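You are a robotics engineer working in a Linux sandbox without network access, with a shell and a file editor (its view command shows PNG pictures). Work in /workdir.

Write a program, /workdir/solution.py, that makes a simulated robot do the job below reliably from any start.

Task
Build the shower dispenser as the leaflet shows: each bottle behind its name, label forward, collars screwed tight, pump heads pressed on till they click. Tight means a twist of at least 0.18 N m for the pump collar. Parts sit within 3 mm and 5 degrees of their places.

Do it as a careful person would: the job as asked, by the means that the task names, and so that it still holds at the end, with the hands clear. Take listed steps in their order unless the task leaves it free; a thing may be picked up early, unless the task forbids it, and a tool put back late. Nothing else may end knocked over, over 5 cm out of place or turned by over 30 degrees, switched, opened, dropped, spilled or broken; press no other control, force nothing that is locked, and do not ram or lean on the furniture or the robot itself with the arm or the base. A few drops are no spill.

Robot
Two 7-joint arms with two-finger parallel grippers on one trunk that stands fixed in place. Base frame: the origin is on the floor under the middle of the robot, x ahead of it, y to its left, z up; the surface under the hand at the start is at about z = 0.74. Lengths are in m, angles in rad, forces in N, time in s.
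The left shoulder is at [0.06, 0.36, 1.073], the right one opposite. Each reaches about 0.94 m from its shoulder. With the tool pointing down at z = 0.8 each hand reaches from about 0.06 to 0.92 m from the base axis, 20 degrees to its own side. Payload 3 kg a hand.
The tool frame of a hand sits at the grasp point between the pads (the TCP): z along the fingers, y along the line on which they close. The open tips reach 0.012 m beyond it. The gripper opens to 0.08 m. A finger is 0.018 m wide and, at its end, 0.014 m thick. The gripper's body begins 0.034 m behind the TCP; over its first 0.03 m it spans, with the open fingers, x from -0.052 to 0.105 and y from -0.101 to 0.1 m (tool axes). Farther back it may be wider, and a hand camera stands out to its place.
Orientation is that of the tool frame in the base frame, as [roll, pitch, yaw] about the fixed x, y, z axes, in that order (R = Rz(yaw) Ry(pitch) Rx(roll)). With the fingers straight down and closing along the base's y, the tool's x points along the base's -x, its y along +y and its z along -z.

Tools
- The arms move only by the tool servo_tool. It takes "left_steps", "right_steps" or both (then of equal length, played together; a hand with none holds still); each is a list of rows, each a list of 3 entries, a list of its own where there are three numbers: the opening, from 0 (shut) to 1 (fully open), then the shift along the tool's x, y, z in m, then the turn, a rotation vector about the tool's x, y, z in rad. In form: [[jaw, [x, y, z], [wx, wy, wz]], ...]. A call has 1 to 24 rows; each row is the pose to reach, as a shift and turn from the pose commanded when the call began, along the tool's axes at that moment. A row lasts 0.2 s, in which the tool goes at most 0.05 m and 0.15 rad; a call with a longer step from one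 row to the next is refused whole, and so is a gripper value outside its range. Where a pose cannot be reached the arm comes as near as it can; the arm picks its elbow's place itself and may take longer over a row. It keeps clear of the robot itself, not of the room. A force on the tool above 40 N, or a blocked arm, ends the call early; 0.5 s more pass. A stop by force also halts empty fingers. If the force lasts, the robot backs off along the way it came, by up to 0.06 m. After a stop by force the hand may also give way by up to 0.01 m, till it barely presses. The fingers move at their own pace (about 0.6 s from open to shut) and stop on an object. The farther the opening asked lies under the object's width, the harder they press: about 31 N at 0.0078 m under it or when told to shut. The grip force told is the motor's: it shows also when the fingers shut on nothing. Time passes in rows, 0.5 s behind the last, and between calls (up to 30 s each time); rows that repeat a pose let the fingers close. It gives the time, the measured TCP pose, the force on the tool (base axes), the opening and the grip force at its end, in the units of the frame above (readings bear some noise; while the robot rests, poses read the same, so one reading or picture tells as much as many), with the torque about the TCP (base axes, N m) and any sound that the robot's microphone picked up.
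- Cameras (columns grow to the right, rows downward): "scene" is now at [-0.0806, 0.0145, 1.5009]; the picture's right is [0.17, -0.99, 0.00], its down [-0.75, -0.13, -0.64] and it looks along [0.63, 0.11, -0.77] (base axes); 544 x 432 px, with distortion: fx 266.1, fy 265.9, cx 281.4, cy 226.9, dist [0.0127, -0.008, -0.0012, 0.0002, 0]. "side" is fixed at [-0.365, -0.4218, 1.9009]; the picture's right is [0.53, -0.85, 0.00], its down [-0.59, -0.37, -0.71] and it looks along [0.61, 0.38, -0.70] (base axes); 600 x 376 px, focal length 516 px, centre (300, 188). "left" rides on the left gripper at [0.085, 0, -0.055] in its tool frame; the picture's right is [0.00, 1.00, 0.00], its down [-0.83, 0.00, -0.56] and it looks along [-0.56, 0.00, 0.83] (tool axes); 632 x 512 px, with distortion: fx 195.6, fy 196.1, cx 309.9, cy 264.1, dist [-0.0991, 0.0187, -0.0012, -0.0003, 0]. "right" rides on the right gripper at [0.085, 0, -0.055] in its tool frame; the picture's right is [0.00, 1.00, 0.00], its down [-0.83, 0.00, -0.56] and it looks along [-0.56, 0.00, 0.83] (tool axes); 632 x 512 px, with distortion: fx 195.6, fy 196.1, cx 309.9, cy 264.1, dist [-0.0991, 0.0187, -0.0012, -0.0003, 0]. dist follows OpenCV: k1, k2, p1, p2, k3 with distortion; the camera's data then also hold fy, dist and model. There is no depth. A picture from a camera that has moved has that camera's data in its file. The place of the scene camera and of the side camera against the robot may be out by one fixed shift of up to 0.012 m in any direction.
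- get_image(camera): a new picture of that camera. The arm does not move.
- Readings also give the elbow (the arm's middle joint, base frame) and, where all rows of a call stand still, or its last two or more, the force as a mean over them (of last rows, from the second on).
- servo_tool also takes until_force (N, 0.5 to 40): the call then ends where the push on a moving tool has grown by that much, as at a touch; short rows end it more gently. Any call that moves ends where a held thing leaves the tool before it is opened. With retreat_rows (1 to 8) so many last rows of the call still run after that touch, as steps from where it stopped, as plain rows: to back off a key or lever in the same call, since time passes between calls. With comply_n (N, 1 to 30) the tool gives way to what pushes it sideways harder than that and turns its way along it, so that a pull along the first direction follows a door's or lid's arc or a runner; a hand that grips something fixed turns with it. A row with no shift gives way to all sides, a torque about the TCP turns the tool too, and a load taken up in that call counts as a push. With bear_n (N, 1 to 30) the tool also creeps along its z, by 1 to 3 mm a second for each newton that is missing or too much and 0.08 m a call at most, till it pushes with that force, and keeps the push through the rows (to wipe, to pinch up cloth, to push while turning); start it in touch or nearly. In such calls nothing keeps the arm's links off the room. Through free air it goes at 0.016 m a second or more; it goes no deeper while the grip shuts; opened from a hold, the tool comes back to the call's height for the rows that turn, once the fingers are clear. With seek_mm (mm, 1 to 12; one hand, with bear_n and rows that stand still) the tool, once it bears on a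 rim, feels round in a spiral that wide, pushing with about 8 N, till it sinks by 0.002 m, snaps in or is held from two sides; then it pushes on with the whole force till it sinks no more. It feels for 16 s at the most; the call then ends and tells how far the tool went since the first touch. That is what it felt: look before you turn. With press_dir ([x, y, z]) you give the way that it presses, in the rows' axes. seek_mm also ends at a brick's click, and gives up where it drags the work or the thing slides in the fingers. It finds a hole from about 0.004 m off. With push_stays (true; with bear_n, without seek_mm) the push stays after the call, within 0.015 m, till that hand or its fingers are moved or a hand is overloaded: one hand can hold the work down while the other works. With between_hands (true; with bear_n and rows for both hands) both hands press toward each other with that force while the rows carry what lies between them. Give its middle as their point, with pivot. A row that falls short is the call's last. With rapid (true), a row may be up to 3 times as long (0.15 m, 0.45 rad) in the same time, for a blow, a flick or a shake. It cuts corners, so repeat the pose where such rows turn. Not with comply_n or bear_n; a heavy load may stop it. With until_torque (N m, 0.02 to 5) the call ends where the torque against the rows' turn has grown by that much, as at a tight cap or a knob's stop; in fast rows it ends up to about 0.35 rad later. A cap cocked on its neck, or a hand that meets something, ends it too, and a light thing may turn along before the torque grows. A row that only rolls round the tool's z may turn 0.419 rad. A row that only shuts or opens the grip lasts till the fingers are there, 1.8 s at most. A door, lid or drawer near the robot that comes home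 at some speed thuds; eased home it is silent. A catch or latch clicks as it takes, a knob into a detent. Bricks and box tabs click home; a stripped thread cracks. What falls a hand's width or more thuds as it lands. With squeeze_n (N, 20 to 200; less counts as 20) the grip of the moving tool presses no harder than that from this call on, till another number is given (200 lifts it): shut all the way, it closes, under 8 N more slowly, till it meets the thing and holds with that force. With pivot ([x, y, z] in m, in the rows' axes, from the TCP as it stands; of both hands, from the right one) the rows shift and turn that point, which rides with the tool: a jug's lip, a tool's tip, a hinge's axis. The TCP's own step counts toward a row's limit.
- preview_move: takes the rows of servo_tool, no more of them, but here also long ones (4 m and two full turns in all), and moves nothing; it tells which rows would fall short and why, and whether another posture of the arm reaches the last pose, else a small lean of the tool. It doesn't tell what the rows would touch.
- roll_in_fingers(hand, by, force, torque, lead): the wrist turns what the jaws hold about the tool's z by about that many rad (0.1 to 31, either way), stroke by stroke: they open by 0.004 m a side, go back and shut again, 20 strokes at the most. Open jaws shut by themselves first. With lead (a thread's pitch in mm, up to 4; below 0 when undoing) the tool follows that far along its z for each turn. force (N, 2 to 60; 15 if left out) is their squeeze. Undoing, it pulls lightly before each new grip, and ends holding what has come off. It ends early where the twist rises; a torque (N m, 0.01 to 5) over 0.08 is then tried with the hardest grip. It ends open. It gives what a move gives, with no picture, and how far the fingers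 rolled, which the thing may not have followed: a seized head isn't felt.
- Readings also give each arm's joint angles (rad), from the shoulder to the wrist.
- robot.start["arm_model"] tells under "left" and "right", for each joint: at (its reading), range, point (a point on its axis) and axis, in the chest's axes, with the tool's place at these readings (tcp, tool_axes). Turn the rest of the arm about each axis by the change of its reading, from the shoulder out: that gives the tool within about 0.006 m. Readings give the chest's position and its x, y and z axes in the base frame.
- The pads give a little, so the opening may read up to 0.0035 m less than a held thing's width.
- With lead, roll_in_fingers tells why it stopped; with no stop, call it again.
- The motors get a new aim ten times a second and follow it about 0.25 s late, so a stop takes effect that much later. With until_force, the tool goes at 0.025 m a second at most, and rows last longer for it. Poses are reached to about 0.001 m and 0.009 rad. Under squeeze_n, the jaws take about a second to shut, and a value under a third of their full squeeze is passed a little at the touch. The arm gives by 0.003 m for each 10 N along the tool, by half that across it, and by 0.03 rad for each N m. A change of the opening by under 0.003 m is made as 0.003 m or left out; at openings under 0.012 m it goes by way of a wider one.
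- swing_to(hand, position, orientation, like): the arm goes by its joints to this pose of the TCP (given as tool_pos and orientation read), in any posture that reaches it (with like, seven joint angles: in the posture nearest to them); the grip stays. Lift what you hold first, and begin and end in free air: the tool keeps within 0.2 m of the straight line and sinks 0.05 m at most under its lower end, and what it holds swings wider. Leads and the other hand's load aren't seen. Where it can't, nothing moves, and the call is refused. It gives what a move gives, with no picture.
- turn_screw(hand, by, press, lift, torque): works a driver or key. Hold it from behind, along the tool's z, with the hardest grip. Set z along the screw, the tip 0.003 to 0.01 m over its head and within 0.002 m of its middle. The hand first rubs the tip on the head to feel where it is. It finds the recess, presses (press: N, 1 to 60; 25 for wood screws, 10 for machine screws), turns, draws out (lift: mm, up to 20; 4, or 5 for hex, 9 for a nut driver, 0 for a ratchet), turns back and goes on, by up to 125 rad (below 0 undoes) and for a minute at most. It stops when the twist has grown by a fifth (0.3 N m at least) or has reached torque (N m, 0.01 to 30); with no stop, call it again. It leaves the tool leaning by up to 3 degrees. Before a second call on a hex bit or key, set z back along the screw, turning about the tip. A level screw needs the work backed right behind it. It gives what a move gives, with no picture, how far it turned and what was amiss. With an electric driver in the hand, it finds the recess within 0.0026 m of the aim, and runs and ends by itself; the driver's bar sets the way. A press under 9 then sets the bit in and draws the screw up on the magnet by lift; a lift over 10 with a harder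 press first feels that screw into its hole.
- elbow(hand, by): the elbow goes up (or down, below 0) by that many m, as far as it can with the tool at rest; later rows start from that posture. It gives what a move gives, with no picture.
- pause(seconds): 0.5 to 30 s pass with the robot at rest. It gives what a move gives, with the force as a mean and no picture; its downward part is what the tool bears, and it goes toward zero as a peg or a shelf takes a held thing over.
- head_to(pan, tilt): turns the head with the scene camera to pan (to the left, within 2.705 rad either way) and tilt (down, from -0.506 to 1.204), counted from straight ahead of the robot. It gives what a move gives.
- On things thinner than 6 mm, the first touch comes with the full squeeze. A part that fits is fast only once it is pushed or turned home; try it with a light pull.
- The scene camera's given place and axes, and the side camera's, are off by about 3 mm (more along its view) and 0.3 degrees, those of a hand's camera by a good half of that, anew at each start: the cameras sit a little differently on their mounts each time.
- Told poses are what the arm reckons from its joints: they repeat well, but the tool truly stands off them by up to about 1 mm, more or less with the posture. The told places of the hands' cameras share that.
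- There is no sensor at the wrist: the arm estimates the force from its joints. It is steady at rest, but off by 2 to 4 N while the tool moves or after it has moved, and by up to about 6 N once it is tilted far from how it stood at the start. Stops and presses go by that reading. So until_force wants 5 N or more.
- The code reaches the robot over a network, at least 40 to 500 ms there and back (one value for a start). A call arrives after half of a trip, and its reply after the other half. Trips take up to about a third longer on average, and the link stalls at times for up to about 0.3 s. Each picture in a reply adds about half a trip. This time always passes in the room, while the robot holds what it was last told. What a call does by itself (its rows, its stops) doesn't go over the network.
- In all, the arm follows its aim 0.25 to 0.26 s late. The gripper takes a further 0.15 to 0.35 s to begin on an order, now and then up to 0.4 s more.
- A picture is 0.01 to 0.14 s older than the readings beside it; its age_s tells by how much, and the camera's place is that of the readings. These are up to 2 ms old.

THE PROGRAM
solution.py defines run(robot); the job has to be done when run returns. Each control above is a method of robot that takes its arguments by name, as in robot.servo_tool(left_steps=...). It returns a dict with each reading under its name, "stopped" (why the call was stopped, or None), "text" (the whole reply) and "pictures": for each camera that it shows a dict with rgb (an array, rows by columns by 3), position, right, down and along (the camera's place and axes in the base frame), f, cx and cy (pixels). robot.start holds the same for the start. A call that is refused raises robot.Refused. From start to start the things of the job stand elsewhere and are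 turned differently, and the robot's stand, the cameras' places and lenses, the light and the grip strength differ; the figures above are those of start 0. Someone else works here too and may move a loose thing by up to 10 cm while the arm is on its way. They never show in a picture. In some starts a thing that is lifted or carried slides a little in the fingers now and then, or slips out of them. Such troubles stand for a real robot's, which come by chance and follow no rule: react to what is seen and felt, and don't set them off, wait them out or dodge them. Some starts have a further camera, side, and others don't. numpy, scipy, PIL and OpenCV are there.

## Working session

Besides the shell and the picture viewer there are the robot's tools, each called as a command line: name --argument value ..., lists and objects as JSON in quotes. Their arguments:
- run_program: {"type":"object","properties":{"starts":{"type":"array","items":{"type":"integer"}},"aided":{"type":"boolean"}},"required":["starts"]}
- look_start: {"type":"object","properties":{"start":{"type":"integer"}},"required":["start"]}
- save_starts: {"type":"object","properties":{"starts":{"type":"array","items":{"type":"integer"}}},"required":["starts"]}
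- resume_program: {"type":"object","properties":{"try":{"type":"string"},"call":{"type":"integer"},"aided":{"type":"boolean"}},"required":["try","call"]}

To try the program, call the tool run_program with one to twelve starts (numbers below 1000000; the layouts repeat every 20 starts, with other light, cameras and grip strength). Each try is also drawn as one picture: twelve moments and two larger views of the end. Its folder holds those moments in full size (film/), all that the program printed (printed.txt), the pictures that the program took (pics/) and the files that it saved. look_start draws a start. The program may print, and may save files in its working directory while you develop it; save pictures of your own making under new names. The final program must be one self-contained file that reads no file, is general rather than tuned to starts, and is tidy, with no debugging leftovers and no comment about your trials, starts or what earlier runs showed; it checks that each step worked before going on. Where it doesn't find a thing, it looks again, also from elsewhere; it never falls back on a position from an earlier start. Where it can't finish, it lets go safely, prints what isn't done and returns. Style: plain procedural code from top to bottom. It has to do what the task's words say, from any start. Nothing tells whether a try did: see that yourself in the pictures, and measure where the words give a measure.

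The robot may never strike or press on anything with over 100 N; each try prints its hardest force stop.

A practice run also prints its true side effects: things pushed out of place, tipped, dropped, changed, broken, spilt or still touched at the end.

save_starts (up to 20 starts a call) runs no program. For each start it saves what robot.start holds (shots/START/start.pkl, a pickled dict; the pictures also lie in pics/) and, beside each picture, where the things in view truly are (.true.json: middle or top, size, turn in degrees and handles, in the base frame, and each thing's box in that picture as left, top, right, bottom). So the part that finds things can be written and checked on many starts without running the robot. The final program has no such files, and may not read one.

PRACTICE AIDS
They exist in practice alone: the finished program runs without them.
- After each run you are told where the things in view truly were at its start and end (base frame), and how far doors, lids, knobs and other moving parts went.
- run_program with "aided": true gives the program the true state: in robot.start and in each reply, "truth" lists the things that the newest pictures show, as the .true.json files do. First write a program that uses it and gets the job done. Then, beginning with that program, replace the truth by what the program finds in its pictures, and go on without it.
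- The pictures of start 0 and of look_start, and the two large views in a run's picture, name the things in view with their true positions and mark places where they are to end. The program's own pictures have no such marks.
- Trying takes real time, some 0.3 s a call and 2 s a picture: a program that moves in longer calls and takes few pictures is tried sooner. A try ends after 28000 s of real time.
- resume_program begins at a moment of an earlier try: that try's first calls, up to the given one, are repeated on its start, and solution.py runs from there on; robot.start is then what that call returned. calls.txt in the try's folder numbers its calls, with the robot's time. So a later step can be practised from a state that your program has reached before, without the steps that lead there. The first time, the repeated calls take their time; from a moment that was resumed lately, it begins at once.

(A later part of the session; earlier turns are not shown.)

```bash
cd /workdir && cat src/c_vision.py src/d_parts.py
```

```text
# ---------------------------------------------------------------- edges in pictures

COARSE = ((8, (4, 3, 2)), (5, (2, 1.5, 1)), (3, (1, 0.7, 0.6)), (2, (0.6, 0.6)))
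FINE = COARSE[1:]


def camera_pose(picture):
    T = shift(*picture['position'])
    axes = np.array([picture['right'], picture['down'], picture['along']]).T
    T[:3, :3] = Rotation.from_matrix(axes).as_matrix()
    return T


def make_view(picture, hand, tool, opening):
    """A picture with its camera, and a field of its edges' directions as doubled angles."""
    smooth = cv2.GaussianBlur(np.asarray(picture['rgb'], np.float32), (0, 0), 0.7)
    gx, gy = (cv2.Sobel(smooth, -1, dx, 1 - dx, scale=1 / 8) for dx in (1, 0))
    xx, yy, xy = (gx * gx).sum(2), (gy * gy).sum(2), (gx * gy).sum(2)
    field = np.dstack([yy - xx, -2 * xy]) / (xx + yy + faint(smooth.mean(2)) ** 2)[..., None]
    view = dict(hand=hand, tool=tool, opening=opening, smooth=smooth, dist=[float(k) for k in picture['dist']],
                focal=np.float32([picture['f'], picture['fy']]), centre=np.float32([picture['cx'], picture['cy']]))
    for solid in hand_solids(opening):
        corners = pixels(view, apply(inv(world.mount[hand]), rims(solid, 0.005)[:, :3]))
        cv2.fillConvexPoly(field, cv2.convexHull(np.clip(corners, -2000, 2000).astype(np.int32)), (0, 0))
    view['field'] = cv2.GaussianBlur(field, (0, 0), 1.0)
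    return view


def faint(brightness):
    """The slope at which an edge counts half."""
    return 0.05 * brightness + 1.2


def camera_of(view):
    return view['tool'] @ world.mount[view['hand']]


def pixels(view, C):
    """Pixel positions of points given in the camera's axes."""
    k1, k2, p1, p2, k3 = view['dist']
    z = np.maximum(C[..., 2], 1e-3)
    x, y = np.clip(C[..., 0] / z, -4, 4), np.clip(C[..., 1] / z, -4, 4)
    r = x * x + y * y
    g = 1 + r * (k1 + r * (k2 + r * k3))
    return np.stack([x * g + 2 * p1 * x * y + p2 * (r + 2 * x * x),
                     y * g + 2 * p2 * x * y + p1 * (r + 2 * y * y)], -1) * view['focal'] + view['centre']


def sample(image, uv):
    return cv2.remap(image, uv.astype(np.float32), None, cv2.INTER_LINEAR)


def colours(view, P):
    return sample(view['smooth'], pixels(view, apply(inv(camera_of(view)), P))[None])[0]


def in_sight(P, view, blockers):
    """Which points the picture shows, past the hand itself and the given solids."""
    camera = camera_of(view)
    C = apply(inv(camera), P)
    uv = pixels(view, C)
    inside = (C[:, 2] > 0.02) & (uv > 8).all(1) & (uv < np.array(view['smooth'].shape[1::-1]) - 9).all(1)
    fingers = placed(hand_solids(view['opening']), view['tool'])
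    return inside & ~hidden(P, camera[:3, 3], blockers + fingers, 0.0004)


def outline(shape, pose, eye):
    """The edges that a shape turns toward the eye."""
    eye = apply(inv(pose), eye)
    edges = np.vstack([shape['edges']] + [flanks(s, eye, shape['step']) for s in shape['solids'] if s[0]])
    return carried(pose, edges[~hidden(edges[:, :3], eye, shape['solids'], -0.0002)])


def shown_edges(shape, pose, view, blockers):
    edges = outline(shape, pose, camera_of(view)[:3, 3])
    return edges[in_sight(edges[:, :3], view, blockers)]


def matches(view, edges, reach):
    """For each model point: how a shift of it moves it across its edge (px per m), and the
    offsets (px) and strengths of the picture's edges on that cross line."""
    camera = camera_of(view)
    C = apply(inv(camera), edges[:, :3])
    uv = pixels(view, C)
    J = np.stack([pixels(view, C + 1e-5 * axis) - uv for axis in camera[:3, :3]], -1) / 1e-5
    along = np.einsum('nij,nj->ni', J, edges[:, 3:])
    along /= norm(along, axis=1, keepdims=True) + 1e-9
    across = along[:, ::-1] * [1, -1]
    s = np.arange(-reach - 1.0, reach + 1.1, 0.5)
    line = uv[:, None] + across[:, None] * s[:, None]
    profile = sum(sample(view['smooth'], line + k * along[:, None]) for k in (-1, 0, 1)) / 3
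    slope = norm(profile[:, 2:] - profile[:, :-2], axis=2)
    a, b, c = slope[:, :-2], slope[:, 1:-1], slope[:, 2:]
    peak = (b > a) & (b >= c)
    # Overexposed white spreads a little beyond its true edge.
    glare = 0.35 * np.diff(1.0 * (profile[:, [0, -1]].mean(2) > 251))
    offset = peak * (s[2:-2] + glare + 0.25 * (a - c) / np.minimum(a - 2 * b + c, -1e-6))
    strength = peak * b ** 2 / (b ** 2 + faint(profile[:, 2:-2].mean(2)) ** 2)
    return np.einsum('ni,nij->nj', across, J), offset, strength


def levers(frame, edges, rate):
    """How the points' offsets change with a small shift and turn in the axes of frame."""
    rate = rate @ frame[:3, :3]
    return np.hstack([rate, np.cross(apply(inv(frame), edges[:, :3]), rate)])


def settle(rows, sigma, gone, spreads):
    """The robust least squares step that lays model points on picture edges, held back by a
    prior of width sigma, and how well each point then lies on an edge."""
    J, offset, strength = (np.vstack(part) for part in zip(*rows))
    stiffness = 1 / np.square(sigma)
    step = np.zeros(len(sigma))
    for spread in spreads:
        weight = strength * np.exp(-0.5 * ((offset - (J @ step)[:, None]) / spread) ** 2)
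        total = weight.sum(1)
        A = J * (total / (total + 0.15))[:, None]
        target = (weight * offset).sum(1) / (total + 1e-9)
        step = np.linalg.solve(A.T @ J + np.diag(stiffness), A.T @ target - stiffness * gone)
    return step, weight.max(1)


def fit(shape, pose, views, blockers, frame, sigma, schedule=FINE):
    """Moves pose, within sigma in the axes of frame, till the shape lies on the pictures' edges.
    Gives the pose, the share of the shown edges that the pictures bear out, and how much of the
    shape they show, 1 being about one whole view."""
    gone = np.zeros(6)
    for reach, spreads in schedule:
        rows = []
        for view in views:
            edges = shown_edges(shape, pose, view, blockers)
            if len(edges):
                rate, offset, strength = matches(view, edges, reach)
                rows.append((levers(frame, edges, rate), offset, strength))
        if not rows:
            return pose, 0.0, 0.0
        step, support = settle(rows, sigma, gone, spreads)
        pose = frame @ twist(step) @ inv(frame) @ pose
        frame = frame @ twist(step)
        gone += step
    return pose, support.mean(), len(support) / len(outline(shape, pose, camera_of(view)[:3, 3]))


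def sweep(shape, pose, shifts, view):
    """How well the shape's edges lie along the picture's at each shift from pose."""
    camera = camera_of(view)
    edges = outline(shape, pose, camera[:3, 3])
    edges = carried(inv(camera), edges[::1 + len(edges) // 90])
    along = pixels(view, edges[:, :3] + 1e-4 * edges[:, 3:]) - pixels(view, edges[:, :3])
    angle = 2 * np.arctan2(along[:, 1], along[:, 0])
    C = np.float32(edges[:, None, :3]) + np.float32(shifts @ camera[:3, :3])
    field = sample(view['field'], pixels(view, C))
    return (np.cos(angle) @ field[..., 0] + np.sin(angle) @ field[..., 1]) / len(edges)


def search(shape, turns, spots, views, count, apart, cell=0.07):
    """The best poses among all turns at all spots, no two nearer than apart."""
    cells = np.unique((spots - spots.min(0)) // cell, axis=0, return_inverse=True)[1].ravel()
    scores = np.zeros((len(turns), len(spots)))
    for index in range(cells.max() + 1):
        members = cells == index
        middle = spots[members].mean(0)
        for i, turn in enumerate(turns):
            scores[i, members] = sum(sweep(shape, shift(*middle) @ turn, spots[members] - middle, view)
                                     for view in views)
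    best, poses = scores.max(0), []
    while len(poses) < count and best.max() > 0:
        j = best.argmax()
        poses.append(shift(*spots[j]) @ turns[scores[:, j].argmax()])
        best[norm(spots - spots[j], axis=1) <= apart] = 0
    return poses


# ---------------------------------------------------------------- the kit and the cameras

def of_kind(kind):
    return [t for t in world.things if t.kind == kind]


def solids_of(things):
    return [s for t in things if t.pose is not None for s in placed(SHAPES[t.kind]['solids'], t.pose)]


def blockers_for(thing):
    return (placed(FIXTURES, world.kit) + placed(CADDY['solids'], world.caddy)
            + solids_of(t for t in world.things if t is not thing))


def kit_model(caddy=np.eye(4)):
    """The board with the caddy at the given pose on it."""
    return dict(BOARD, solids=BOARD['solids'] + placed(CADDY['solids'], caddy),
                edges=np.vstack([BOARD['edges'], carried(caddy, CADDY['edges'])]))


def find_kit(views):
    """The kit's pose on the table, or None."""
    turns = [spin(z=yaw) for yaw in span(30 * DEG, 3 * DEG)]
    spots = grid(np.arange(0.4, 0.92, 0.008), span(0.36, 0.008), [0.752])
    fits = [fit(kit_model(), pose, views, [], pose, [0.02, 0.02, 0.005, 1e-5, 1e-5, 0.05], COARSE)
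            for pose in search(kit_model(), turns, spots, views, 4, 0.012, 0.2)]
    pose, support, _ = max(fits, key=lambda f: f[1], default=(None, 0, 0))
    return pose if support > 0.3 else None


def calibrate(hand, views, kit_sigma):
    """Finds how the camera really sits on the hand, from its own pads and from the kit.
    Gives the kit's pose as this arm reckons it."""
    sigma = np.r_[0.002, 0.002, 0.004, 0.004, 0.004, 0.004, [kit_sigma] * 3, 1e-5, 1e-5, 5 * kit_sigma]
    kit, gone = world.kit, np.zeros(12)
    for reach, spreads in ((10, (6, 5, 4)),) + COARSE + COARSE[-1:]:
        rows = []
        for view in views:
            kit_edges = shown_edges(kit_model(), kit, view, [])
            pads = carried(view['tool'], pad_edges(view['opening']))
            for edges, on_kit in ((kit_edges, 1), (pads, 0)):
                rate, offset, strength = matches(view, edges, reach)
                J = np.hstack([-levers(camera_of(view), edges, rate), on_kit * levers(kit, edges, rate)])
                rows.append((J, offset, strength))
        step, support = settle(rows, sigma, gone, spreads)
        world.mount[hand] = world.mount[hand] @ twist(step[:6])
        kit = kit @ twist(step[6:])
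        gone += step
    if support.mean() < 0.35:
        raise Trouble('the kit does not look as it should')
    return kit


def align(view):
    """Takes the arm's small error of place out of a view, by the kit that it shows."""
    kit, _, _ = fit(kit_model(inv(world.kit) @ world.caddy), world.kit, [view], solids_of(world.things),
                    view['tool'], [0.0005] * 3 + [0.0015] * 3, COARSE[2:])
    correction = world.kit @ inv(kit)
    view['tool'] = correction @ view['tool']
    return correction


def follow_caddy(view):
    """Measures the caddy, which stands loose on the board, and moves along what sits in it.
    Gives that move, or None if the picture shows its place without it."""
    inside = [t for t in world.things if t.slot is not None]
    shape = dict(CADDY, solids=CADDY['solids'] + placed(solids_of(inside), inv(world.caddy)))
    blockers = placed(FIXTURES, world.kit) + solids_of(t for t in world.things if t.slot is None)

    def in_view(at):
        return len(shown_edges(shape, at, view, blockers)) >= 60

    if not in_view(world.caddy):
        return np.eye(4)
    pose, support, _ = fit(shape, world.caddy, [view], blockers, world.caddy, [0.0004] * 2 + [1e-5] * 3 + [0.005])
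    if support < 0.35:
        turns = [spin(z=yaw_of(world.caddy) + yaw) for yaw in span(45 * DEG, 3 * DEG)]
        spots = apply(world.caddy, grid(span(0.12, 0.003), span(0.12, 0.003), [0]))
        fits = [fit(shape, guess, [view], blockers, guess, [0.004] * 2 + [1e-5] * 3 + [0.05], COARSE)
                for guess in [pose] + search(shape, turns, spots, [view], 5, 0.01)]
        elsewhere, share, _ = max(fits, key=lambda f: f[1] * in_view(f[0]))
        if share > 0.45 and in_view(elsewhere):
            pose = elsewhere
        elif support < 0.24:
            return None
    change, world.caddy = pose @ inv(world.caddy), pose
    for thing in inside:
        thing.pose = change @ thing.pose
    return change


# ---------------------------------------------------------------- the parts in pictures

# Shares of a part's edges that the pictures bear out: enough to believe in it, and to look no further.
SURE, PLAIN = 0.42, 0.55


def redness(P, views, blockers):
    """How much redder than green the pictures are at these points."""
    seen = np.log(np.vstack([colours(view, P)[in_sight(P, view, blockers)] for view in views] + [np.ones((1, 3))]) + 1)
    return np.median(seen[:, 0] - seen[:, 1])


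def bottle_hue(pose, views, blockers):
    """The redness of a bottle beside its label, against that of the grey board."""
    bare = np.vstack([grid(span(0.012, 0.012), [-0.0235, 0.0235], np.arange(0.015, 0.09, 0.015)),
                      grid([-0.0195, 0.0195], span(0.016, 0.008), [0.008, 0.088]),
                      grid([-0.014, 0.014], [-0.018, 0.018], [0.0956])])
    board = apply(world.kit, grid(np.arange(-0.17, 0.12, 0.02), span(0.32, 0.02), [0]))
    blockers = blockers + placed(SHAPES['bottle']['solids'], pose)
    return redness(apply(pose, bare), views, blockers) - redness(board, views, blockers)


def read_label(bottle, view):
    """Weighs which broad face bears the print, and turns the bottle's frame to have it at -x."""
    eye = apply(inv(bottle.pose), camera_of(view)[:3, 3]) - [0, 0, 0.058]
    side = np.sign(eye[0])
    facing = (abs(eye[0]) - 0.019) / norm(eye)
    face = apply(bottle.pose, grid([side * 0.019], span(0.014, 0.002), np.arange(0.022, 0.089, 0.002)))
    seen = in_sight(face, view, blockers_for(bottle)).reshape(15, -1)
    count = seen.sum(0)
    shade = np.log(colours(view, face) + 10).reshape(15, -1, 3)
    profile = (shade * seen[..., None]).sum(0) / np.maximum(count, 1)[:, None]
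    usable = np.minimum(np.minimum(count[4:], count[2:-2]), count[:-4]) >= 8
    if facing < 0.25 or usable.sum() < 15:
        return
    print_marks = norm(profile[4:] - 2 * profile[2:-2] + profile[:-4], axis=1)[usable].mean()
    bottle.label_weight -= side * facing * np.clip(np.log(print_marks / 0.045), -1, 1)
    if bottle.label_weight < 0:
        bottle.pose = bottle.pose @ spin(z=np.pi)
        bottle.label_weight *= -1


def fit_resting(thing, pose, views, schedule=FINE, height=0.0001):
    """Fits a part that stands or lies still near pose."""
    shape = shape_of(thing)
    lean = 0.03 if lean_of(pose) > 10 * DEG or thing.kind == 'bar' else 0.004
    if lean > 0.01:
        height = max(height, 0.001)
    middle = apply(pose, shape['edges'][:, :3].mean(0))
    return fit(shape, pose, views, blockers_for(thing), shift(*middle),
               [0.004, 0.004, height, lean, lean, 0.2], schedule)


def neck_support(bottle, pose, views):
    """How well the pictures bear out a neck where a bottle at pose has it."""
    body, neck = SHAPES['bottle']['solids']
    return fit(model(0.002, [neck]), pose, views, blockers_for(bottle) + placed([body], pose), pose @ neck[1],
               [0.0003] * 3 + [0.0001] * 3, FINE[1:])[1]


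def fit_any_turn(thing, pose, views):
    """Fits a resting part near pose; a lying bottle's neck is sought at both ends, and a pump head's thin spout
    all round it."""
    fits = [fit_resting(thing, pose, views, COARSE)]
    if thing.kind == 'bottle' and lean_of(pose) > 60 * DEG:
        end_for_end = fits[0][0] @ shift(z=0.0948) @ spin(x=np.pi)
        if neck_support(thing, end_for_end, views) > neck_support(thing, fits[0][0], views) + 0.15:
            return fit_resting(thing, end_for_end, views, COARSE)
    if thing.kind == 'head':
        spot = fits[0][0][:3, 3]
        turns = [spin(z=yaw) for yaw in span(180 * DEG, 5 * DEG)]
        fits += [fit_resting(thing, guess, views) for guess in search(SHAPES['head'], turns, spot[None], views, 1, 0)]
    return max(fits, key=lambda f: f[1])


def overlaps(thing, pose):
    """Whether the part at pose would take up the room of another, or of the caddy."""
    core = np.vstack([apply(middle, grid(*[span(0.6, 0.3)] * 3) * half)
                      for _, middle, half in placed(SHAPES[thing.kind]['solids'], pose)])
    others = solids_of(t for t in world.things if t is not thing) + placed(CADDY['solids'], world.caddy)
    return any((np.abs(apply(inv(middle), core)) < 0.7 * half).all(1).any() for _, middle, half in others)


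def recognise(thing, guesses, views, least):
    """Gives the part the guessed pose that the pictures bear out best, if any has the least support."""
    thing.label_weight, best = 0, None
    for guess in guesses:
        pose, support, shown = fit_resting(thing, guess, views, COARSE)
        if support <= least or shown < 0.55 or overlaps(thing, pose):
            continue
        if thing.hue is not None:
            hue = bottle_hue(pose, views, blockers_for(thing))
            if any(t.slot is None and abs(t.hue - hue) + 0.1 * (t.pose is not None) < abs(thing.hue - hue)
                   for t in of_kind('bottle')):
                continue
        least, best = support, pose
    if best is None:
        return
    thing.pose = fit_any_turn(thing, best, views)[0]
    for view in views if thing.kind == 'bottle' else ():
        read_label(thing, view)


def ground(P, margin=0.0):
    """The height of the board, or of the table beside it, under points."""
    _, middle, half = BOARD['solids'][0]
    on_board = (np.abs(apply(inv(world.kit @ middle), P))[:, :2] < half[:2] + margin).all(1)
    return world.kit[2, 3] - 2 * half[2] * ~on_board


def resting_spots(centre, reach, raised):
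    """A fine grid round a point: of the free places on the board and the table or, if raised,
    of those on the tops of the bigger things that stand there."""
    spots = apply(world.kit, grid(np.arange(-0.28, 0.22, 0.004), span(0.48, 0.004), [0]))
    spots = spots[norm(spots[:, :2] - centre[:2], axis=1) < reach]
    spots[:, 2] = ground(spots)

    def over(middle, half, margin):
        return (np.abs(apply(inv(middle), spots))[:, :2] < half[:2] + margin).all(1)

    fixed = placed([RACK], world.kit) + placed(CADDY['solids'][:1], world.caddy)
    if not raised:
        return spots[~np.any([over(middle, half, 0) for _, middle, half in fixed], axis=0)]
    built = [solid for solid in solids_of(t for t in world.things if t.slot is not None) if not solid[0]]
    return np.vstack([spots[over(middle, half, 0.012)] * [1, 1, 0] + [0, 0, middle[2, 3] + half[2] - sunk]
                      for _, middle, half in fixed + built for sunk in (0, 0.008, 0.016)])


def resting_guesses(kind, rests, spots, views):
    """The likeliest poses of a part in one of the given rests, turned any way."""
    upright = len(rests) == 1 and lean_of(rests[0]) == 0
    step = {'bar': 4, 'collar': 360}.get(kind, 15 if upright else 8)
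    yaws = np.arange(0, 180 if upright and kind in ('bar', 'bottle') else 360, step) * DEG
    if not len(spots):
        return []
    return [pose for rest in rests
            for pose in search(SHAPES[kind], [spin(z=yaw) @ rest for yaw in yaws], spots, views, 8, 0.012)]


def guess_rounds(kind, views, centre, reach, thorough):
    """Ever more guesses at a part's pose, the likeliest first, each time with the support that settles it."""
    guesses = [world.kit @ store for store in STORES.get(kind, [])]
    yield guesses, SURE
    for rests, raised in product(RESTS[kind], sorted({False, thorough})):
        guesses += resting_guesses(kind, rests, resting_spots(centre, reach, raised), views)
        yield guesses, PLAIN if thorough else SURE
    yield guesses, SURE


def locate(things, views, centre, reach, thorough=False):
    """Looks for parts of one kind where they are kept, then on the ground within reach of centre;
    if thorough, also on top of other things."""
    for guesses, least in guess_rounds(things[0].kind, views, centre, reach, thorough):
        for thing in things:
            if thing.pose is None:
                recognise(thing, guesses, views, least)
        if all(thing.pose is not None for thing in things):
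            return


def fit_seated(thing, seat, views):
    """The pose and support of a part that should rest on its seat, or has stuck on its way there."""
    spots = seat[:3, 3] + grid(span(0.002, 0.001), span(0.002, 0.001), np.arange(-0.007, 0.025, 0.001))
    guesses = search(SHAPES[thing.kind], [shift(*-seat[:3, 3]) @ seat], spots, views, 3, 0.002)
    height = {'bottle': 0.0005, 'pump': 0.0005}.get(thing.kind, 0.001)
    fits = [fit_resting(thing, guess, views, height=height) for guess in [seat] + guesses]
    return max(fits, key=lambda f: f[1] + 0.04 * (f is fits[0]))[:2]


def grip_frame(tool, pose):
    """A frame on the part's axis between the pads: y along their closing line, z along the axis."""
    y, axis = tool[:3, 1], pose[:3, 2]
    x = np.cross(y, axis) / norm(np.cross(y, axis))
    frame = shift(*(pose[:3, 3] + axis * ((tool[:3, 3] - pose[:3, 3]) @ axis)))
    frame[:3, :3] = np.array([x, y, np.cross(x, y)]).T
    return frame


def fit_held(thing, view):
    """The pose of the part in the fingers: as it was gripped, unless a slid one fits clearly better."""
    shape, blockers = shape_of(thing), blockers_for(thing)
    frame = grip_frame(view['tool'], thing.pose)
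    swivels = thing.kind in ('bottle', 'head')
    gripped = fit(shape, thing.pose, [view], blockers, frame,
                  [0.0004, 0.0002, 0.0002, 0.006, 0.006, 0.05 if swivels else 0.003])
    about_grip = [shift(*-frame[:3, 3]) @ frame @ spin(y=pitch) @ spin(z=yaw) @ inv(frame) @ thing.pose
                  for pitch in span(21 * DEG, 3 * DEG) for yaw in span(30 * DEG * swivels, 6 * DEG)]
    spots = apply(frame, grid(span(0.007, 0.001), [0], np.arange(-0.011, 0.004, 0.001)))
    slid = max((fit(shape, guess, [view], blockers, grip_frame(view['tool'], guess),
                    [0.002, 0.0003, 0.002, 0.008, 0.06, 0.1 if swivels else 0.003])
                for guess in [thing.pose] + search(shape, about_grip, spots, [view], 3, 0.002)),
               key=lambda f: f[1])
    pose, support, _ = slid if slid[1] > gripped[1] + 0.06 else gripped
    if support < 0.33:
        raise Trouble(f'the {thing.kind} is not seen in the fingers')
    return pose
```

```bash
cd /workdir && cat src/dev.py; cat tmp/h.py; cat tmp/t12.py; cat tmp/ed.py; cat build.sh
```

```text
# ================================================================ development wrapper
import pickle, time, traceback, functools
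np.set_printoptions(precision=1, suppress=True, linewidth=220)
LOG = []
LOGF = open('log.txt', 'w')
DEV = SimpleNamespace(truth=None, calls=0, depth=0, tq='', cpu=time.process_time())
NAME = {'bottle': 'bottle', 'bar': 'locking bar', 'pump': 'dispenser pump', 'collar': 'pump collar', 'head': 'pump head'}


def say(*a):
    t = world.reply['time'] if hasattr(world, 'reply') else 0
    print('%4.0f #%d' % (t, DEV.calls), ' ' * DEV.depth, *a, file=LOGF)
    LOGF.flush()


def rel(T):
    if T is None:
        return 'None'
    R = inv(world.kit) @ T
    return '(%.1f %.1f %.1f y%.0f l%.1f)' % (*(R[:3, 3] * 1000), yaw_of(R) / DEG, lean_of(R) / DEG)


def off(thing):
    if DEV.truth is None or thing.pose is None:
        return ''
    c = []
    for e in DEV.truth:
        if NAME[thing.kind] in e['name'] and 'foot_top_z' in e:
            T = shift(e['centre'][0], e['centre'][1], e['foot_top_z'][0]) @ spin(z=(e['yaw'] + 90) * DEG)
            c.append((T @ shift(0.0085) if thing.kind == 'head' else T, e))
    if not c:
        return 'no truth'
    T, e = min(c, key=lambda x: norm(x[0][:3, 3] - thing.pose[:3, 3]))
    return 'err %s y%.0f true tilt %s' % ((thing.pose - T)[:3, 3] * 1000, wrap(yaw_of(thing.pose) - yaw_of(T)) / DEG, e['tilt'])


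class Spy:
    def __init__(self, robot):
        self.robot, self.start, self.Refused = robot, robot.start, robot.Refused

    def __getattr__(self, name):
        def call(**kw):
            r = getattr(self.robot, name)(**kw)
            DEV.calls += 1
            if 'truth' in r and r.get('pictures'):
                DEV.truth = r['truth']
            LOG.append(dict(call=name, n=DEV.calls, kw={k: v for k, v in kw.items() if 'steps' not in k},
                            r={k: v for k, v in r.items() if k not in ('truth', 'pictures', 'text')}))
            if name == 'get_image':
                p = dict(r['pictures'][kw['camera']])
                p['png'] = cv2.imencode('.webp', p.pop('rgb'), [cv2.IMWRITE_WEBP_QUALITY, 101])[1] if False else cv2.imencode('.png', p.pop('rgb'), [cv2.IMWRITE_PNG_COMPRESSION, 3])[1]
                DEV.pic = p
            if r.get('heard'):
                say('HEARD', r['heard'])
            if r.get('stopped') and 'as much as was asked' not in r['stopped']:
                say('STOP', r['stopped'])
            for k in r if name != 'elbow' else ():
                if not k.startswith(('left_', 'right_', 'chest', 'head ', 'stopped', 'time', 'text', 'truth', 'pictures', 'taken', 'heard', 'stops so', 'hardest')) and 'allow a turn' not in k:
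                    say('NOTE', k, str(r[k])[:100])
            if 'until_torque' in kw and r['stopped']:
                DEV.tq = r['stopped'][11:17]
            return r
        return call


def _init(self, message):
    Exception.__init__(self, message)
    say('TROUBLE', message)
Trouble.__init__ = _init


def hook(name, after=None, before=None):
    inner = globals()[name]
    @functools.wraps(inner)
    def outer(*a, **k):
        if before:
            before(*a, **k)
        out = inner(*a, **k)
        if after:
            after(out, *a, **k)
        return out
    globals()[name] = outer


def _snap(view, hand):
    LOG.append(dict(tag=traceback.extract_stack()[-5].name + '/' + traceback.extract_stack()[-3].name, hand=hand, pic=DEV.pic, T=view['tool'].copy(), opening=view['opening'], truth=DEV.truth,
                    n=DEV.calls, time=world.reply['time'], kit=world.kit, caddy=getattr(world, 'caddy', None), mount=dict(world.mount), bias=dict(world.bias), origin=getattr(world, 'origin', None),
                    things=[dict(vars(t)) for t in world.things], held=[t is world.held for t in world.things], in_hand=getattr(world, 'in_hand', None)))


def gdesc(g):
    if np.isinf(g.cost):
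        return 'NONE'
    return '%s cost %.1f tilt %.0f yaw %.0f open %.0f' % (g.hand, g.cost, lean_of(g.take @ DOWN) / DEG, yaw_of(g.take @ DOWN) / DEG, g.opening * 1000)


hook('snapshot', _snap)
hook('find_kit', lambda out, v: say('kit', None if out is None else (out[:3, 3] * 1000, round(yaw_of(out) / DEG, 2))))
hook('calibrate', lambda out, h, v, s: say('calibrated', h, out[:3, 3] * 1000, round(yaw_of(out) / DEG, 2)))
hook('survey', lambda out: [say('found', t.kind, rel(t.pose), t.hue and round(t.hue, 2), round(t.label_weight, 1), off(t)) for t in world.things])
hook('install', lambda out, t, s, b=None: say('INSTALLED' if out else 'NOT YET', t.kind, rel(t.pose), off(t), 'cpu %.0f' % (time.process_time() - DEV.cpu)), lambda t, s, b=None: say('== install', t.kind, s, rel(t.pose)))
hook('pick', lambda out, t, g: say('picked', 'open %.1f' % (reading(g.hand, 'opening') * 1000), reading(g.hand, 'grip_force')), lambda t, g: say('pick', gdesc(g), rel(g.goal)))
hook('check_loose_parts', lambda out, v, t: say('hover', rel(t.pose), off(t)))
def _held(out, t, v):
    d = untwist(inv(t.pose) @ out)
    say('held change', d[:3] * 1000, d[3:] / DEG, off(SimpleNamespace(kind=t.kind, pose=out)))
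hook('fit_held', _held)
hook('seat_over', lambda out, b, g, v: say('seat', rel(out), 'base', off(b)))
hook('lower', lambda out, t, h, g, b: say('lowered dz %.1f' % ((world.aim[h] @ world.in_hand - out)[2, 3] * 1000), reading(h, 'contact_force')))
hook('press_down', lambda out, h, d: say('pressed', reading(h, 'contact_force'), rel(world.aim[h])))
hook('see_at', lambda out, t, g, v: say('seen', rel(t.pose), '%.2f' % DEV.sup, off(t)))
hook('stroke', lambda out, h, p, lo, hi, s: (say('stroke %.0f squeeze %d twist %.2f' % ((hi - lo) / DEG, s, out), DEV.tq), setattr(DEV, 'tq', '')))
hook('locate', lambda out, ts, *a, **k: DEV.miss and say('locate', ts[0].kind, [rel(t.pose) for t in DEV.miss]), lambda ts, *a, **k: setattr(DEV, 'miss', [t for t in ts if t.pose is None]))
hook('is_fast', lambda out, h: DEV.was or say('NOTE PULL', out, DEV.sup), lambda h: setattr(DEV, 'was', world.fast))
hook('lose', lambda out, t, p: say('LOSE', t.kind))
hook('plan_relay', lambda out, t, g: say('RELAY', rel(out.goal)))
_fit = fit
def fit(*a, **k):
    out = _fit(*a, **k)
    DEV.fit = out
    return out
hook('follow_caddy', lambda out, v: say('caddy', rel(world.caddy), '%.2f %.2f %.2f' % (yaw_of(inv(world.kit) @ world.caddy) / DEG, *DEV.fit[1:]), 'LOST' if out is None else ''))
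hook('fit_seated', lambda out, t, s, v: setattr(DEV, 'sup', out[1]))
_run = run


def run(robot):
    try:
        _run(Spy(robot))
    except Exception as error:
        traceback.print_exc(file=LOGF)
        print('CRASH', repr(error)[:100])
    say('END cpu %.0f' % (time.process_time() - DEV.cpu))
    pickle.dump(LOG, open('log.pkl', 'wb'))
import sys,os,pickle,time,glob
os.environ.setdefault('OPENBLAS_NUM_THREADS','1')
sys.path[:0]=['/workdir/tmp']
from logs import load,pic,mont
for f in sorted(glob.glob('/workdir/src/[a-z]_*.py')): exec(compile(open(f).read(),f,'exec'),globals())
cv2.setNumThreads(1)
np.set_printoptions(precision=2,suppress=True,linewidth=200)
def mk(e):
    p=pic(e); v=make_view(p,e['hand'],e['T'],e['opening']); v['rgb']=p['rgb']; v['tag']=e['tag']; return v
def kit_true(L):
    C=[t for e in L if 'pic' in e for t in e['truth'] if t['name']=='locking bar'][0]['centre']; return shift(C[0]+.14,C[1],.752)
def told(L): return {h:[inv(e['T'])@camera_pose(e['pic']) for e in L if 'pic' in e and e['hand']==h][0] for h in HANDS}
def draw(v,Es,crop=None,scale=3,pad=12):
    uvs=[pixels(v,apply(inv(camera_of(v)),E[:,:3])) for E in Es]; uv=np.vstack(uvs)
    if crop is None: crop=np.r_[np.maximum(uv.min(0)-pad,0),np.minimum(uv.max(0)+pad,[632,512])].astype(int)
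    x0,y0,x1,y1=crop; im=cv2.resize(v['rgb'][y0:y1,x0:x1],None,fx=scale,fy=scale,interpolation=cv2.INTER_CUBIC)
    for uv,col in zip(uvs,[(255,0,0),(0,255,255),(255,255,0),(0,255,0),(255,0,255)]*9):
        for p in (uv-[x0,y0]+0.5)*scale-0.5: cv2.circle(im,(int(round(p[0])),int(round(p[1]))),1 if scale>1.5 else 0,col,-1)
    return im[::-1,::-1]
NAME={'bottle':'bottle','bar':'locking bar','pump':'dispenser pump','collar':'pump collar','head':'pump head'}
def true_things(truth):
    out=[]
    for e in truth:
        for k,n in NAME.items():
            if n in e['name']:
                T=shift(e['centre'][0],e['centre'][1],e['foot_top_z'][0])@spin(z=(e['yaw']+90)*DEG)
                out.append(SimpleNamespace(kind=k,name=e['name'],pose=T@shift(0.0085) if k=='head' else T,tilt=e['tilt']))
    return out
def restore(e):
    """world as it was at a logged picture; gives the view (aligned)"""
    world.kit=e['kit']; world.caddy=e.get('caddy',e['kit']); world.mount=dict(e['mount']); world.things=[SimpleNamespace(**{**t,'tried':[]}) for t in e['things']]
    world.held=next((t for t,h in zip(world.things,e['held']) if h),None); world.in_hand=e['in_hand']; world.busy=e['hand']
    v=mk(e)
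    if world.held: world.held.pose=v['tool']@world.in_hand
    if world.kit is not None: align(v)
    if world.held: world.held.pose=v['tool']@world.in_hand
    return v
def at(L,n): return next(e for e in L if 'pic' in e and e['n']==n)
from h import *
import json
def layout(s):
    tj=json.load(open(glob.glob(f'/workdir/shots/{s}/pics/*scene.true.json')[0])); al={}
    for f in glob.glob(f'/workdir/shots/{s}/pics/*.true.json'):
        tj=json.load(open(f)); tj=tj if isinstance(tj,list) else tj[[k for k in tj if isinstance(tj[k],list)][0]]
        for t in tj:
            if 'foot_top_z' in t: al[t['name'],tuple(t['centre'])]=t
    T=true_things(al.values())
    for t in T: t.slot=None; t.hue=None; t.last_seen=None; t.tried=[]
    world.things=T; C=of_kind('bar')[0].pose; world.kit=world.caddy=shift(C[0,3]+.14,C[1,3],.752); world.busy='left'; world.held=None
def desc(t,g):
    if np.isinf(g.cost): return 'NONE'
    return '%s%.0f'%(g.hand[0],g.cost)+('t%.0f'%(lean_of(g.take@DOWN)/DEG) if lean_of(g.take@DOWN)>.01 else '')+('a' if abs(grip_frame(g.take,np.eye(4))[:3,1]@g.take[:3,3])>.002 else '')
def easiest(k,slot): return min((t for t in of_kind(k) if t.slot is None),key=lambda t:plan_grasp(t,seat_of(k,slot),KINDS[k].alike).cost)
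if __name__=='__main__':
  for s in range(20):
    layout(s); out=[]; t0=time.time()
    def do(t,slot):
        goal=world.kit@shift(0,SLOTS[slot],KINDS[t.kind].seat); g=plan_grasp(t,goal,KINDS[t.kind].alike); world.busy=getattr(g,'hand','right'); out.append(desc(t,g) if np.isfinite(g.cost) else 'RELAY:'+desc(t,plan_relay(t,goal))); t.pose=goal; t.slot=slot
    for i,n in enumerate(('gel','cond','sham')): do([t for t in world.things if n in t.name][0],i)
    do(of_kind('bar')[0],1)
    for k in('pump','collar','head'):
        out.append('|')
        for slot in(2,1,0):
            do(easiest(k,slot),slot)
            if k=='head': h,T=plan_press(in_slot(k,slot).pose[:3,3]+[0,0,.034]); out[-1]+='/'+h[0]; world.busy=h
            if k=='collar':
                h,lo,hi=plan_strokes(in_slot(k,slot)); world.busy=h; out[-1]+='/%s%.0f'%(h[0],(hi-lo)/DEG); in_slot(k,slot).pose[2,3]-=.006
    print(s,world.kit[:2,3],*out,'%.0fs'%(time.time()-t0),flush=True)
def sub(f,a,b):
    s=open(f).read(); assert s.count(a)==1,(f,a,s.count(a)); open(f,'w').write(s.replace(a,b))
def between(f,a,b,new):
    s=open(f).read(); i=s.index(a); j=s.index(b,i) if b else len(s); open(f,'w').write(s[:i]+new+s[j:])
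A,B,C,D,E,F,G=['/workdir/src/'+n+'.py' for n in('a_base','b_shapes','c_vision','d_parts','e_plan','f_move','g_steps')]
V='/workdir/src/dev.py'
#!/bin/bash
cd /workdir
if [ "$1" = dev ]; then cat src/[a-z]_*.py src/dev.py > solution.py; else cat src/[a-z]_*.py > solution.py; fi
python3 -m py_compile solution.py && wc -l solution.py; rm -rf __pycache__
```

```bash
cd /workdir && python3 tmp/sum.py '046_*' | cut -c1-150 | awk '{k=$0; sub(/^.*#[0-9]+ /,"",k); if (c[k]++<2 || /=====/) print; if (/=====/) delete c}'
```

```text
===== 046_start1010 1125 #562  END cpu 194
  [bottle 1] 127 #55  TROUBLE stopped in row 5 (left hand): the held thing left the tool; the commanded pose is now the measured one
  [bottle 1] 129 #56  LOSE bottle
  [bottle 1] 141 #64  locate bottle ['(72.6 177.6 0.2 y167 l0.1)']
  [bottle 1] 165 #78  TROUBLE stopped in row 5 (left hand): the held thing left the tool; the commanded pose is now the measured one
  [bottle 1] 167 #79  LOSE bottle
  [bottle 1] 179 #87  locate bottle ['(72.0 178.3 0.2 y163 l0.3)']
    tw collar 2 -.01 .04 .04 -.02 .00 .42* .29*
    tw collar 1 .00 -.01 .02 .45* .42*
  [collar 0] 772 #379  held change [ 1.3 -0.1 -0.8] [-0.  -0.4  0. ]
    tw collar 0 .03 .03* .01 .00 -.03 .00 .28* .23* .34* .38*
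  [head 2] 962 #478  NOTE PULL True 0.6593488276964785
    clicks 3
===== 046_start1011 922 #498  END cpu 60
    tw collar 2 -.02 -.04 .02* .23 .01 .05 .49* .47*
    tw collar 1 .01 .02 .04 .41* .42*
    tw collar 0 -.06 -.13 .00 -.01 .00 -.05 .54* .43*
    clicks 3
===== 046_start1012 844 #496  END cpu 64
    tw collar 2 .01 .01 -.02 .00 .03 .02 .37* .42*
    tw collar 1 .01 .02 -.04 .23* .45*
    tw collar 0 .00 .02 .02 .01 .03 .20* .21* .32* .30*
    clicks 3
===== 046_start1013 830 #515  END cpu 61
  [bottle 2] 138 #79  held change [ 0.9 -0.1 -0. ] [-0.  -0.4 -3.9]
    tw collar 2 -.01 .01* .00 -.15 .01* -.11 .13 .65* .52*
    tw collar 1 .01 -.02 .03 -.01* .40* .52*
    tw collar 0 .04 -.02 -.03* .00 .12 .34* .27*
    clicks 3
===== 046_start1014 794 #485  END cpu 71
    tw collar 2 .04 .01 .00 .00 .02 .19* .55* .37*
    tw collar 1 -.01 .08 .00 .34* .32*
    tw collar 0 .00 .03 .05 -.05 .02 -.02 .47* .43*
    clicks 3
===== 046_start1015 806 #488  END cpu 63
    tw collar 2 -.05 -.01 -.14 -.08 .02 .04 .39* .40*
    tw collar 1 .01 -.01 .02 .33* .37*
    tw collar 0 .04 .11 .01 -.06 .03 .02 .28* .65*
    clicks 3
===== 046_start1016 1168 #657  END cpu 96
  [bottle 0] 88 #36  TROUBLE stopped in row 5 (left hand): the held thing left the tool; the commanded pose is now the measured one
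  [bottle 0] 90 #37  LOSE bottle
  [bottle 0] 103 #45  locate bottle ['(61.1 275.3 0.0 y-56 l0.4)']
  [pump 1] 303 #177  held change [-0.7 -1.1 -2.8] [-0.8  0.6 -0. ]
    tw collar 2 .06 .01 -.01* .00 -.01* .03* -.03 .44* .25*
  [collar 1] 720 #404  TROUBLE a collar does not get tight
    tw collar 1 .05* .05 -.03 -.02 .43* .05* .05* .32* .05* .32*
    tw collar 1 .03* .34* .11* .04* .36* .06* .24* .42*
    tw collar 0 .05 .03 .00 .03 -.04 .04 .40* .27*
  [head 1] 1061 #599  held change [ 0.2 -0.1 -0.2] [ 0.1  0.8 20. ]
  [head 0] 1127 #634  held change [ 0.8  0.1 -0.4] [ 0.1  0.2 11.6]
    clicks 3
===== 046_start1017 1154 #612  END cpu 211
    tw collar 2 .02 .01 .06 .09 -.04 .06 .31* .17* .43* .10* .25* .40*
    tw collar 1 .02 .02* .02 -.03 .36* .39*
    tw collar 0 -.02 -.05 .02 .05 .03 .34 .32*
  [head 1] 832 #474  held change [-0.8  0.1  0.4] [ 0.1  0.  16.9]
  [head 0] 882 #505  HEARD thud
  [head 0] 883 #505  TROUBLE stopped in row 4 (right hand): the held thing left the tool; the commanded pose is now the measured one
  [head 0] 885 #506  LOSE head
  [head 0] 895 #514  locate head ['(58.4 -181.1 63.8 y-75 l0.1)']
  [head 0] 902 #517  TROUBLE there is no room to take the head
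  [head 0] 912 #521  TROUBLE there is no room to take the head
    clicks 2
===== 046_start1018 886 #519  END cpu 60
    tw collar 2 .03 -.05 .01 -.01 .02 .07 .06* .08* .21* .35* .33*
    tw collar 1 -.06 -.01 .03 .21* .40* .47*
    tw collar 0 .00 -.01* -.03 .02 -.01 -.04 .28* .40*
    clicks 3
===== 046_start1019 1023 #630  END cpu 87
  [bottle 1] 115 #58  TROUBLE stopped in row 8 (left hand): the held thing left the tool; the commanded pose is now the measured one
  [bottle 1] 116 #59  LOSE bottle
  [bottle 1] 125 #66  locate bottle ['(60.4 180.7 -0.1 y3 l0.0)']
  [pump 0] 318 #207  NOT YET pump (-1.6 -69.4 49.2 y55 l0.0)  cpu 45
  [pump 0] 336 #221  held change [ 0.6  0.9 -1.1] [ 1.7 -0.7  0. ]
    tw collar 2 -.03 .10 .11 .03 .00 .10 .68* .41*
  [collar 1] 513 #311  LOSE collar
  [collar 1] 513 #311  TROUBLE a part has been moved
  [collar 1] 524 #319  locate collar ['(-34.7 -310.7 -0.0 y-0 l0.0)']
  [collar 1] 685 #417  TROUBLE a collar does not get tight
    tw collar 1 -.08 .02 .04 .11* .29* .07* .40* .13* .10* .22*
    tw collar 1 .48* .40*
    tw collar 0 -.01* -.04 -.05 -.04 .13 .01* .04* .32* .47*
    clicks 3
===== 046_start1022 935 #503  END cpu 77
    tw collar 2 -.04 -.03 -.12 -.02 -.03 .27* .51*
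    tw collar 1 -.02 -.02* .02 -.03 .43* .42*
    tw collar 0 .10 .09 -.01 -.06 .16 -.02 .53* .40*
    clicks 3
===== 046_start1024 866 #555  END cpu 75
    tw collar 2 .01 .05 .00 .02 -.04 .36* .39*
    tw collar 1 .09 -.03 -.07 .41* .40*
    tw collar 0 .19 -.07 -.01 .01 .00 .10* .01* .28* .36*
  [head 1] 751 #455  TROUBLE a pump head is out of reach
  [head 1] 756 #460  TROUBLE a pump head is out of reach
    clicks 2
```

```bash
cd /workdir && grep -n "" runs/046_start1017/log.txt | sed -n '/install head 0/,$p' | head -30 | cut -c1-170; grep "found" runs/046_start1017/log.txt | cut -c1-120; cat tmp/t40.py; cat tmp/logs.py
```

```text
228: 867 #495  == install head 0 (-115.1 -307.3 -0.2 y0 l0.0)
229: 867 #495  pick right cost 1.4 tilt 0 yaw 0 open 36 (-0.2 -67.7 143.0 y-0 l0.0)
230: 872 #499  hover (-115.2 -307.0 -0.2 y-0 l0.0) 
231: 879 #503  picked open 20.2 38.1
232: 882 #505  HEARD thud
233: 882 #505  STOP stopped in row 4 (right hand): the held thing left the tool; the commanded pose is now the measured one
234: 883 #505  TROUBLE stopped in row 4 (right hand): the held thing left the tool; the commanded pose is now the measured one
235: 885 #506  LOSE head
236: 895 #514  locate head ['(58.4 -181.1 63.8 y-75 l0.1)']
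237: 902 #517  caddy (-0.1 0.5 -0.0 y-0 l0.0) -0.13 0.61 1.00 
238: 902 #517  == install head 0 (58.4 -181.1 63.8 y-75 l0.1)
239: 902 #517  TROUBLE there is no room to take the head
240: 912 #521  caddy (-0.0 0.5 -0.0 y-0 l0.0) -0.12 0.59 1.00 
241: 912 #521  == install head 0 (58.4 -181.1 63.8 y-75 l0.1)
242: 912 #521  TROUBLE there is no room to take the head
243: 923 #525  caddy (-0.0 0.5 -0.0 y-0 l0.0) -0.12 0.60 1.00 
244: 923 #525  == install head 0 (58.4 -181.1 63.8 y-75 l0.1)
245: 923 #525  TROUBLE there is no room to take the head
246: 933 #529  caddy (-0.1 0.6 -0.0 y-0 l0.0) -0.13 0.61 1.00 
247: 933 #529  == install head 0 (58.4 -181.1 63.8 y-75 l0.1)
248: 933 #529  TROUBLE there is no room to take the head
249: 943 #533  caddy (-0.1 0.6 -0.0 y-0 l0.0) -0.13 0.59 1.00 
250: 943 #533  == install head 0 (58.4 -181.1 63.8 y-75 l0.1)
251: 943 #533  TROUBLE there is no room to take the head
252: 954 #537  caddy (-0.1 0.7 -0.0 y-0 l0.0) -0.07 0.63 1.00 
253: 954 #537  == install head 0 (58.4 -181.1 63.8 y-75 l0.1)
254: 954 #537  TROUBLE there is no room to take the head
255: 965 #541  caddy (-0.0 0.7 -0.0 y-0 l0.0) -0.13 0.60 1.00 
256: 965 #541  == install head 0 (58.4 -181.1 63.8 y-75 l0.1)
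257: 965 #541  TROUBLE there is no room to take the head
  40 #25  found bar (-140.1 0.1 7.7 y-0 l0.0) None 0 
  40 #25  found bottle (-39.9 250.3 0.1 y-0 l0.2) 0.44 0.6 
  40 #25  found pump (60.0 -240.2 4.0 y0 l0.1) None 0 
  40 #25  found collar (-48.3 -191.1 -0.1 y0 l0.0) None 0 
  40 #25  found head (-115.1 -307.3 -0.2 y0 l0.0) None 0 
  40 #25  found bottle (60.5 180.1 0.0 y-0 l0.3) 0.08 2.1 
  40 #25  found pump (60.0 -180.2 4.1 y-0 l0.1) None 0 
  40 #25  found collar (-30.2 -241.2 -0.1 y0 l0.0) None 0 
  40 #25  found head (-115.3 -175.2 -0.1 y0 l0.1) None 0 
  40 #25  found bottle (60.2 290.3 -0.1 y-1 l0.1) -0.33 1.5 
  40 #25  found pump (60.0 -300.4 4.0 y0 l0.1) None 0 
  40 #25  found collar (-30.3 -307.2 -0.0 y0 l0.1) None 0 
  40 #25  found head (-128.1 -235.2 -0.1 y108 l0.0) None 0 
"""t40.py PATTERN [out]: replays every look_round of these runs"""
from h import *
ims=[];names=[]
for d in sorted(sum([glob.glob('/workdir/runs/'+p) for p in sys.argv[1].split(',')],[])):
    run=d.split('/')[-1]; L=load(run); P=[e for e in L if 'pic' in e]
    R=[e for e in P if e['tag'].startswith('look_round') or e['tag'].startswith('_look_round')]
    for a,b in list(zip(R[::2],R[1::2]))[-1 if 'last' in sys.argv else 0:]:
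        views=[restore(a),restore(b)]
        miss=[t for t in world.things if t.pose is None]
        if not miss: continue
        th=miss[0]; point=th.last_seen; t0=time.time()
        import h; h.views_from=lambda *a: views
        look_round(th)
        tr=[(np.round(1000*apply(inv(world.kit),np.array(e['centre']))),e['yaw'],e['tilt']) for e in b['truth'] or () if NAME[th.kind] in e['name']]
        known=[apply(inv(world.kit)@t.pose,SHAPES[t.kind]['edges'][:,:3].mean(0))*1000 for t in of_kind(th.kind) if t is not th and t.pose is not None]
        tr=[x for x in tr if all(norm((x[0]-k)[:2])>12 for k in known)]
        if th.pose is None: print(run,a['n'],th.kind,'NOT FOUND','%.0fs'%(time.time()-t0),tr)
        else:
            T=inv(world.kit)@th.pose; E=apply(T,np.vstack([rims(s,.002) for s in SHAPES[th.kind]['solids']])[:,:3])
            _,s,sh=fit_resting(th,th.pose,views)
            print(run,a['n'],th.kind,np.round((E.min(0)+E.max(0))*500),'yaw %.0f lean %.0f sup %.2f shown %.2f lab %.1f %.0fs'%(yaw_of(T)/DEG,lean_of(T)/DEG,s,sh,th.label_weight,time.time()-t0),tr)
        for v in views:
            c=apply(world.kit,tr[0][0]/1000) if tr else point
            u=pixels(v,apply(inv(camera_of(v)),c)); u=np.clip(u,90,[632-90,512-90]).astype(int)
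            Es=[shown_edges(shape_of(th),th.pose,v,blockers_for(th))] if th.pose is not None else [np.zeros((1,6))]
            ims.append(draw(v,Es,crop=np.r_[u-90,u+90],scale=1.6)); names.append(run[-3:]+' %d'%a['n'])
        sys.stdout.flush()
mont(ims,4 if len(ims)<=16 else 6,'/workdir/tmp/'+(sys.argv[2] if len(sys.argv)>2 else 'm')+'.png')
import pickle,cv2,numpy as np,glob
def load(run):
    f=glob.glob(f'/workdir/runs/{run}/log.pkl')[0]
    return pickle.load(open(f,'rb'))
def pic(e):
    p=dict(e['pic'])
    if 'png' in p: p['rgb']=cv2.imdecode(p['png'],1)
    return p
def mont(ims,cols,out,names=None,scale=1):
    ims=[cv2.resize(np.ascontiguousarray(i),None,fx=scale,fy=scale,interpolation=cv2.INTER_CUBIC) for i in ims]
    for i,n in zip(ims,names or []): cv2.putText(i,n,(3,13),0,0.45,(255,255,0),1)
    H=max(i.shape[0] for i in ims); W=max(i.shape[1] for i in ims)
    ims=[cv2.copyMakeBorder(i,0,H-i.shape[0],0,W-i.shape[1],0) for i in ims]
    while len(ims)%cols: ims.append(np.zeros_like(ims[0]))
    cv2.imwrite(out,np.vstack([np.hstack(ims[i:i+cols]) for i in range(0,len(ims),cols)])[:,:,::-1])
```

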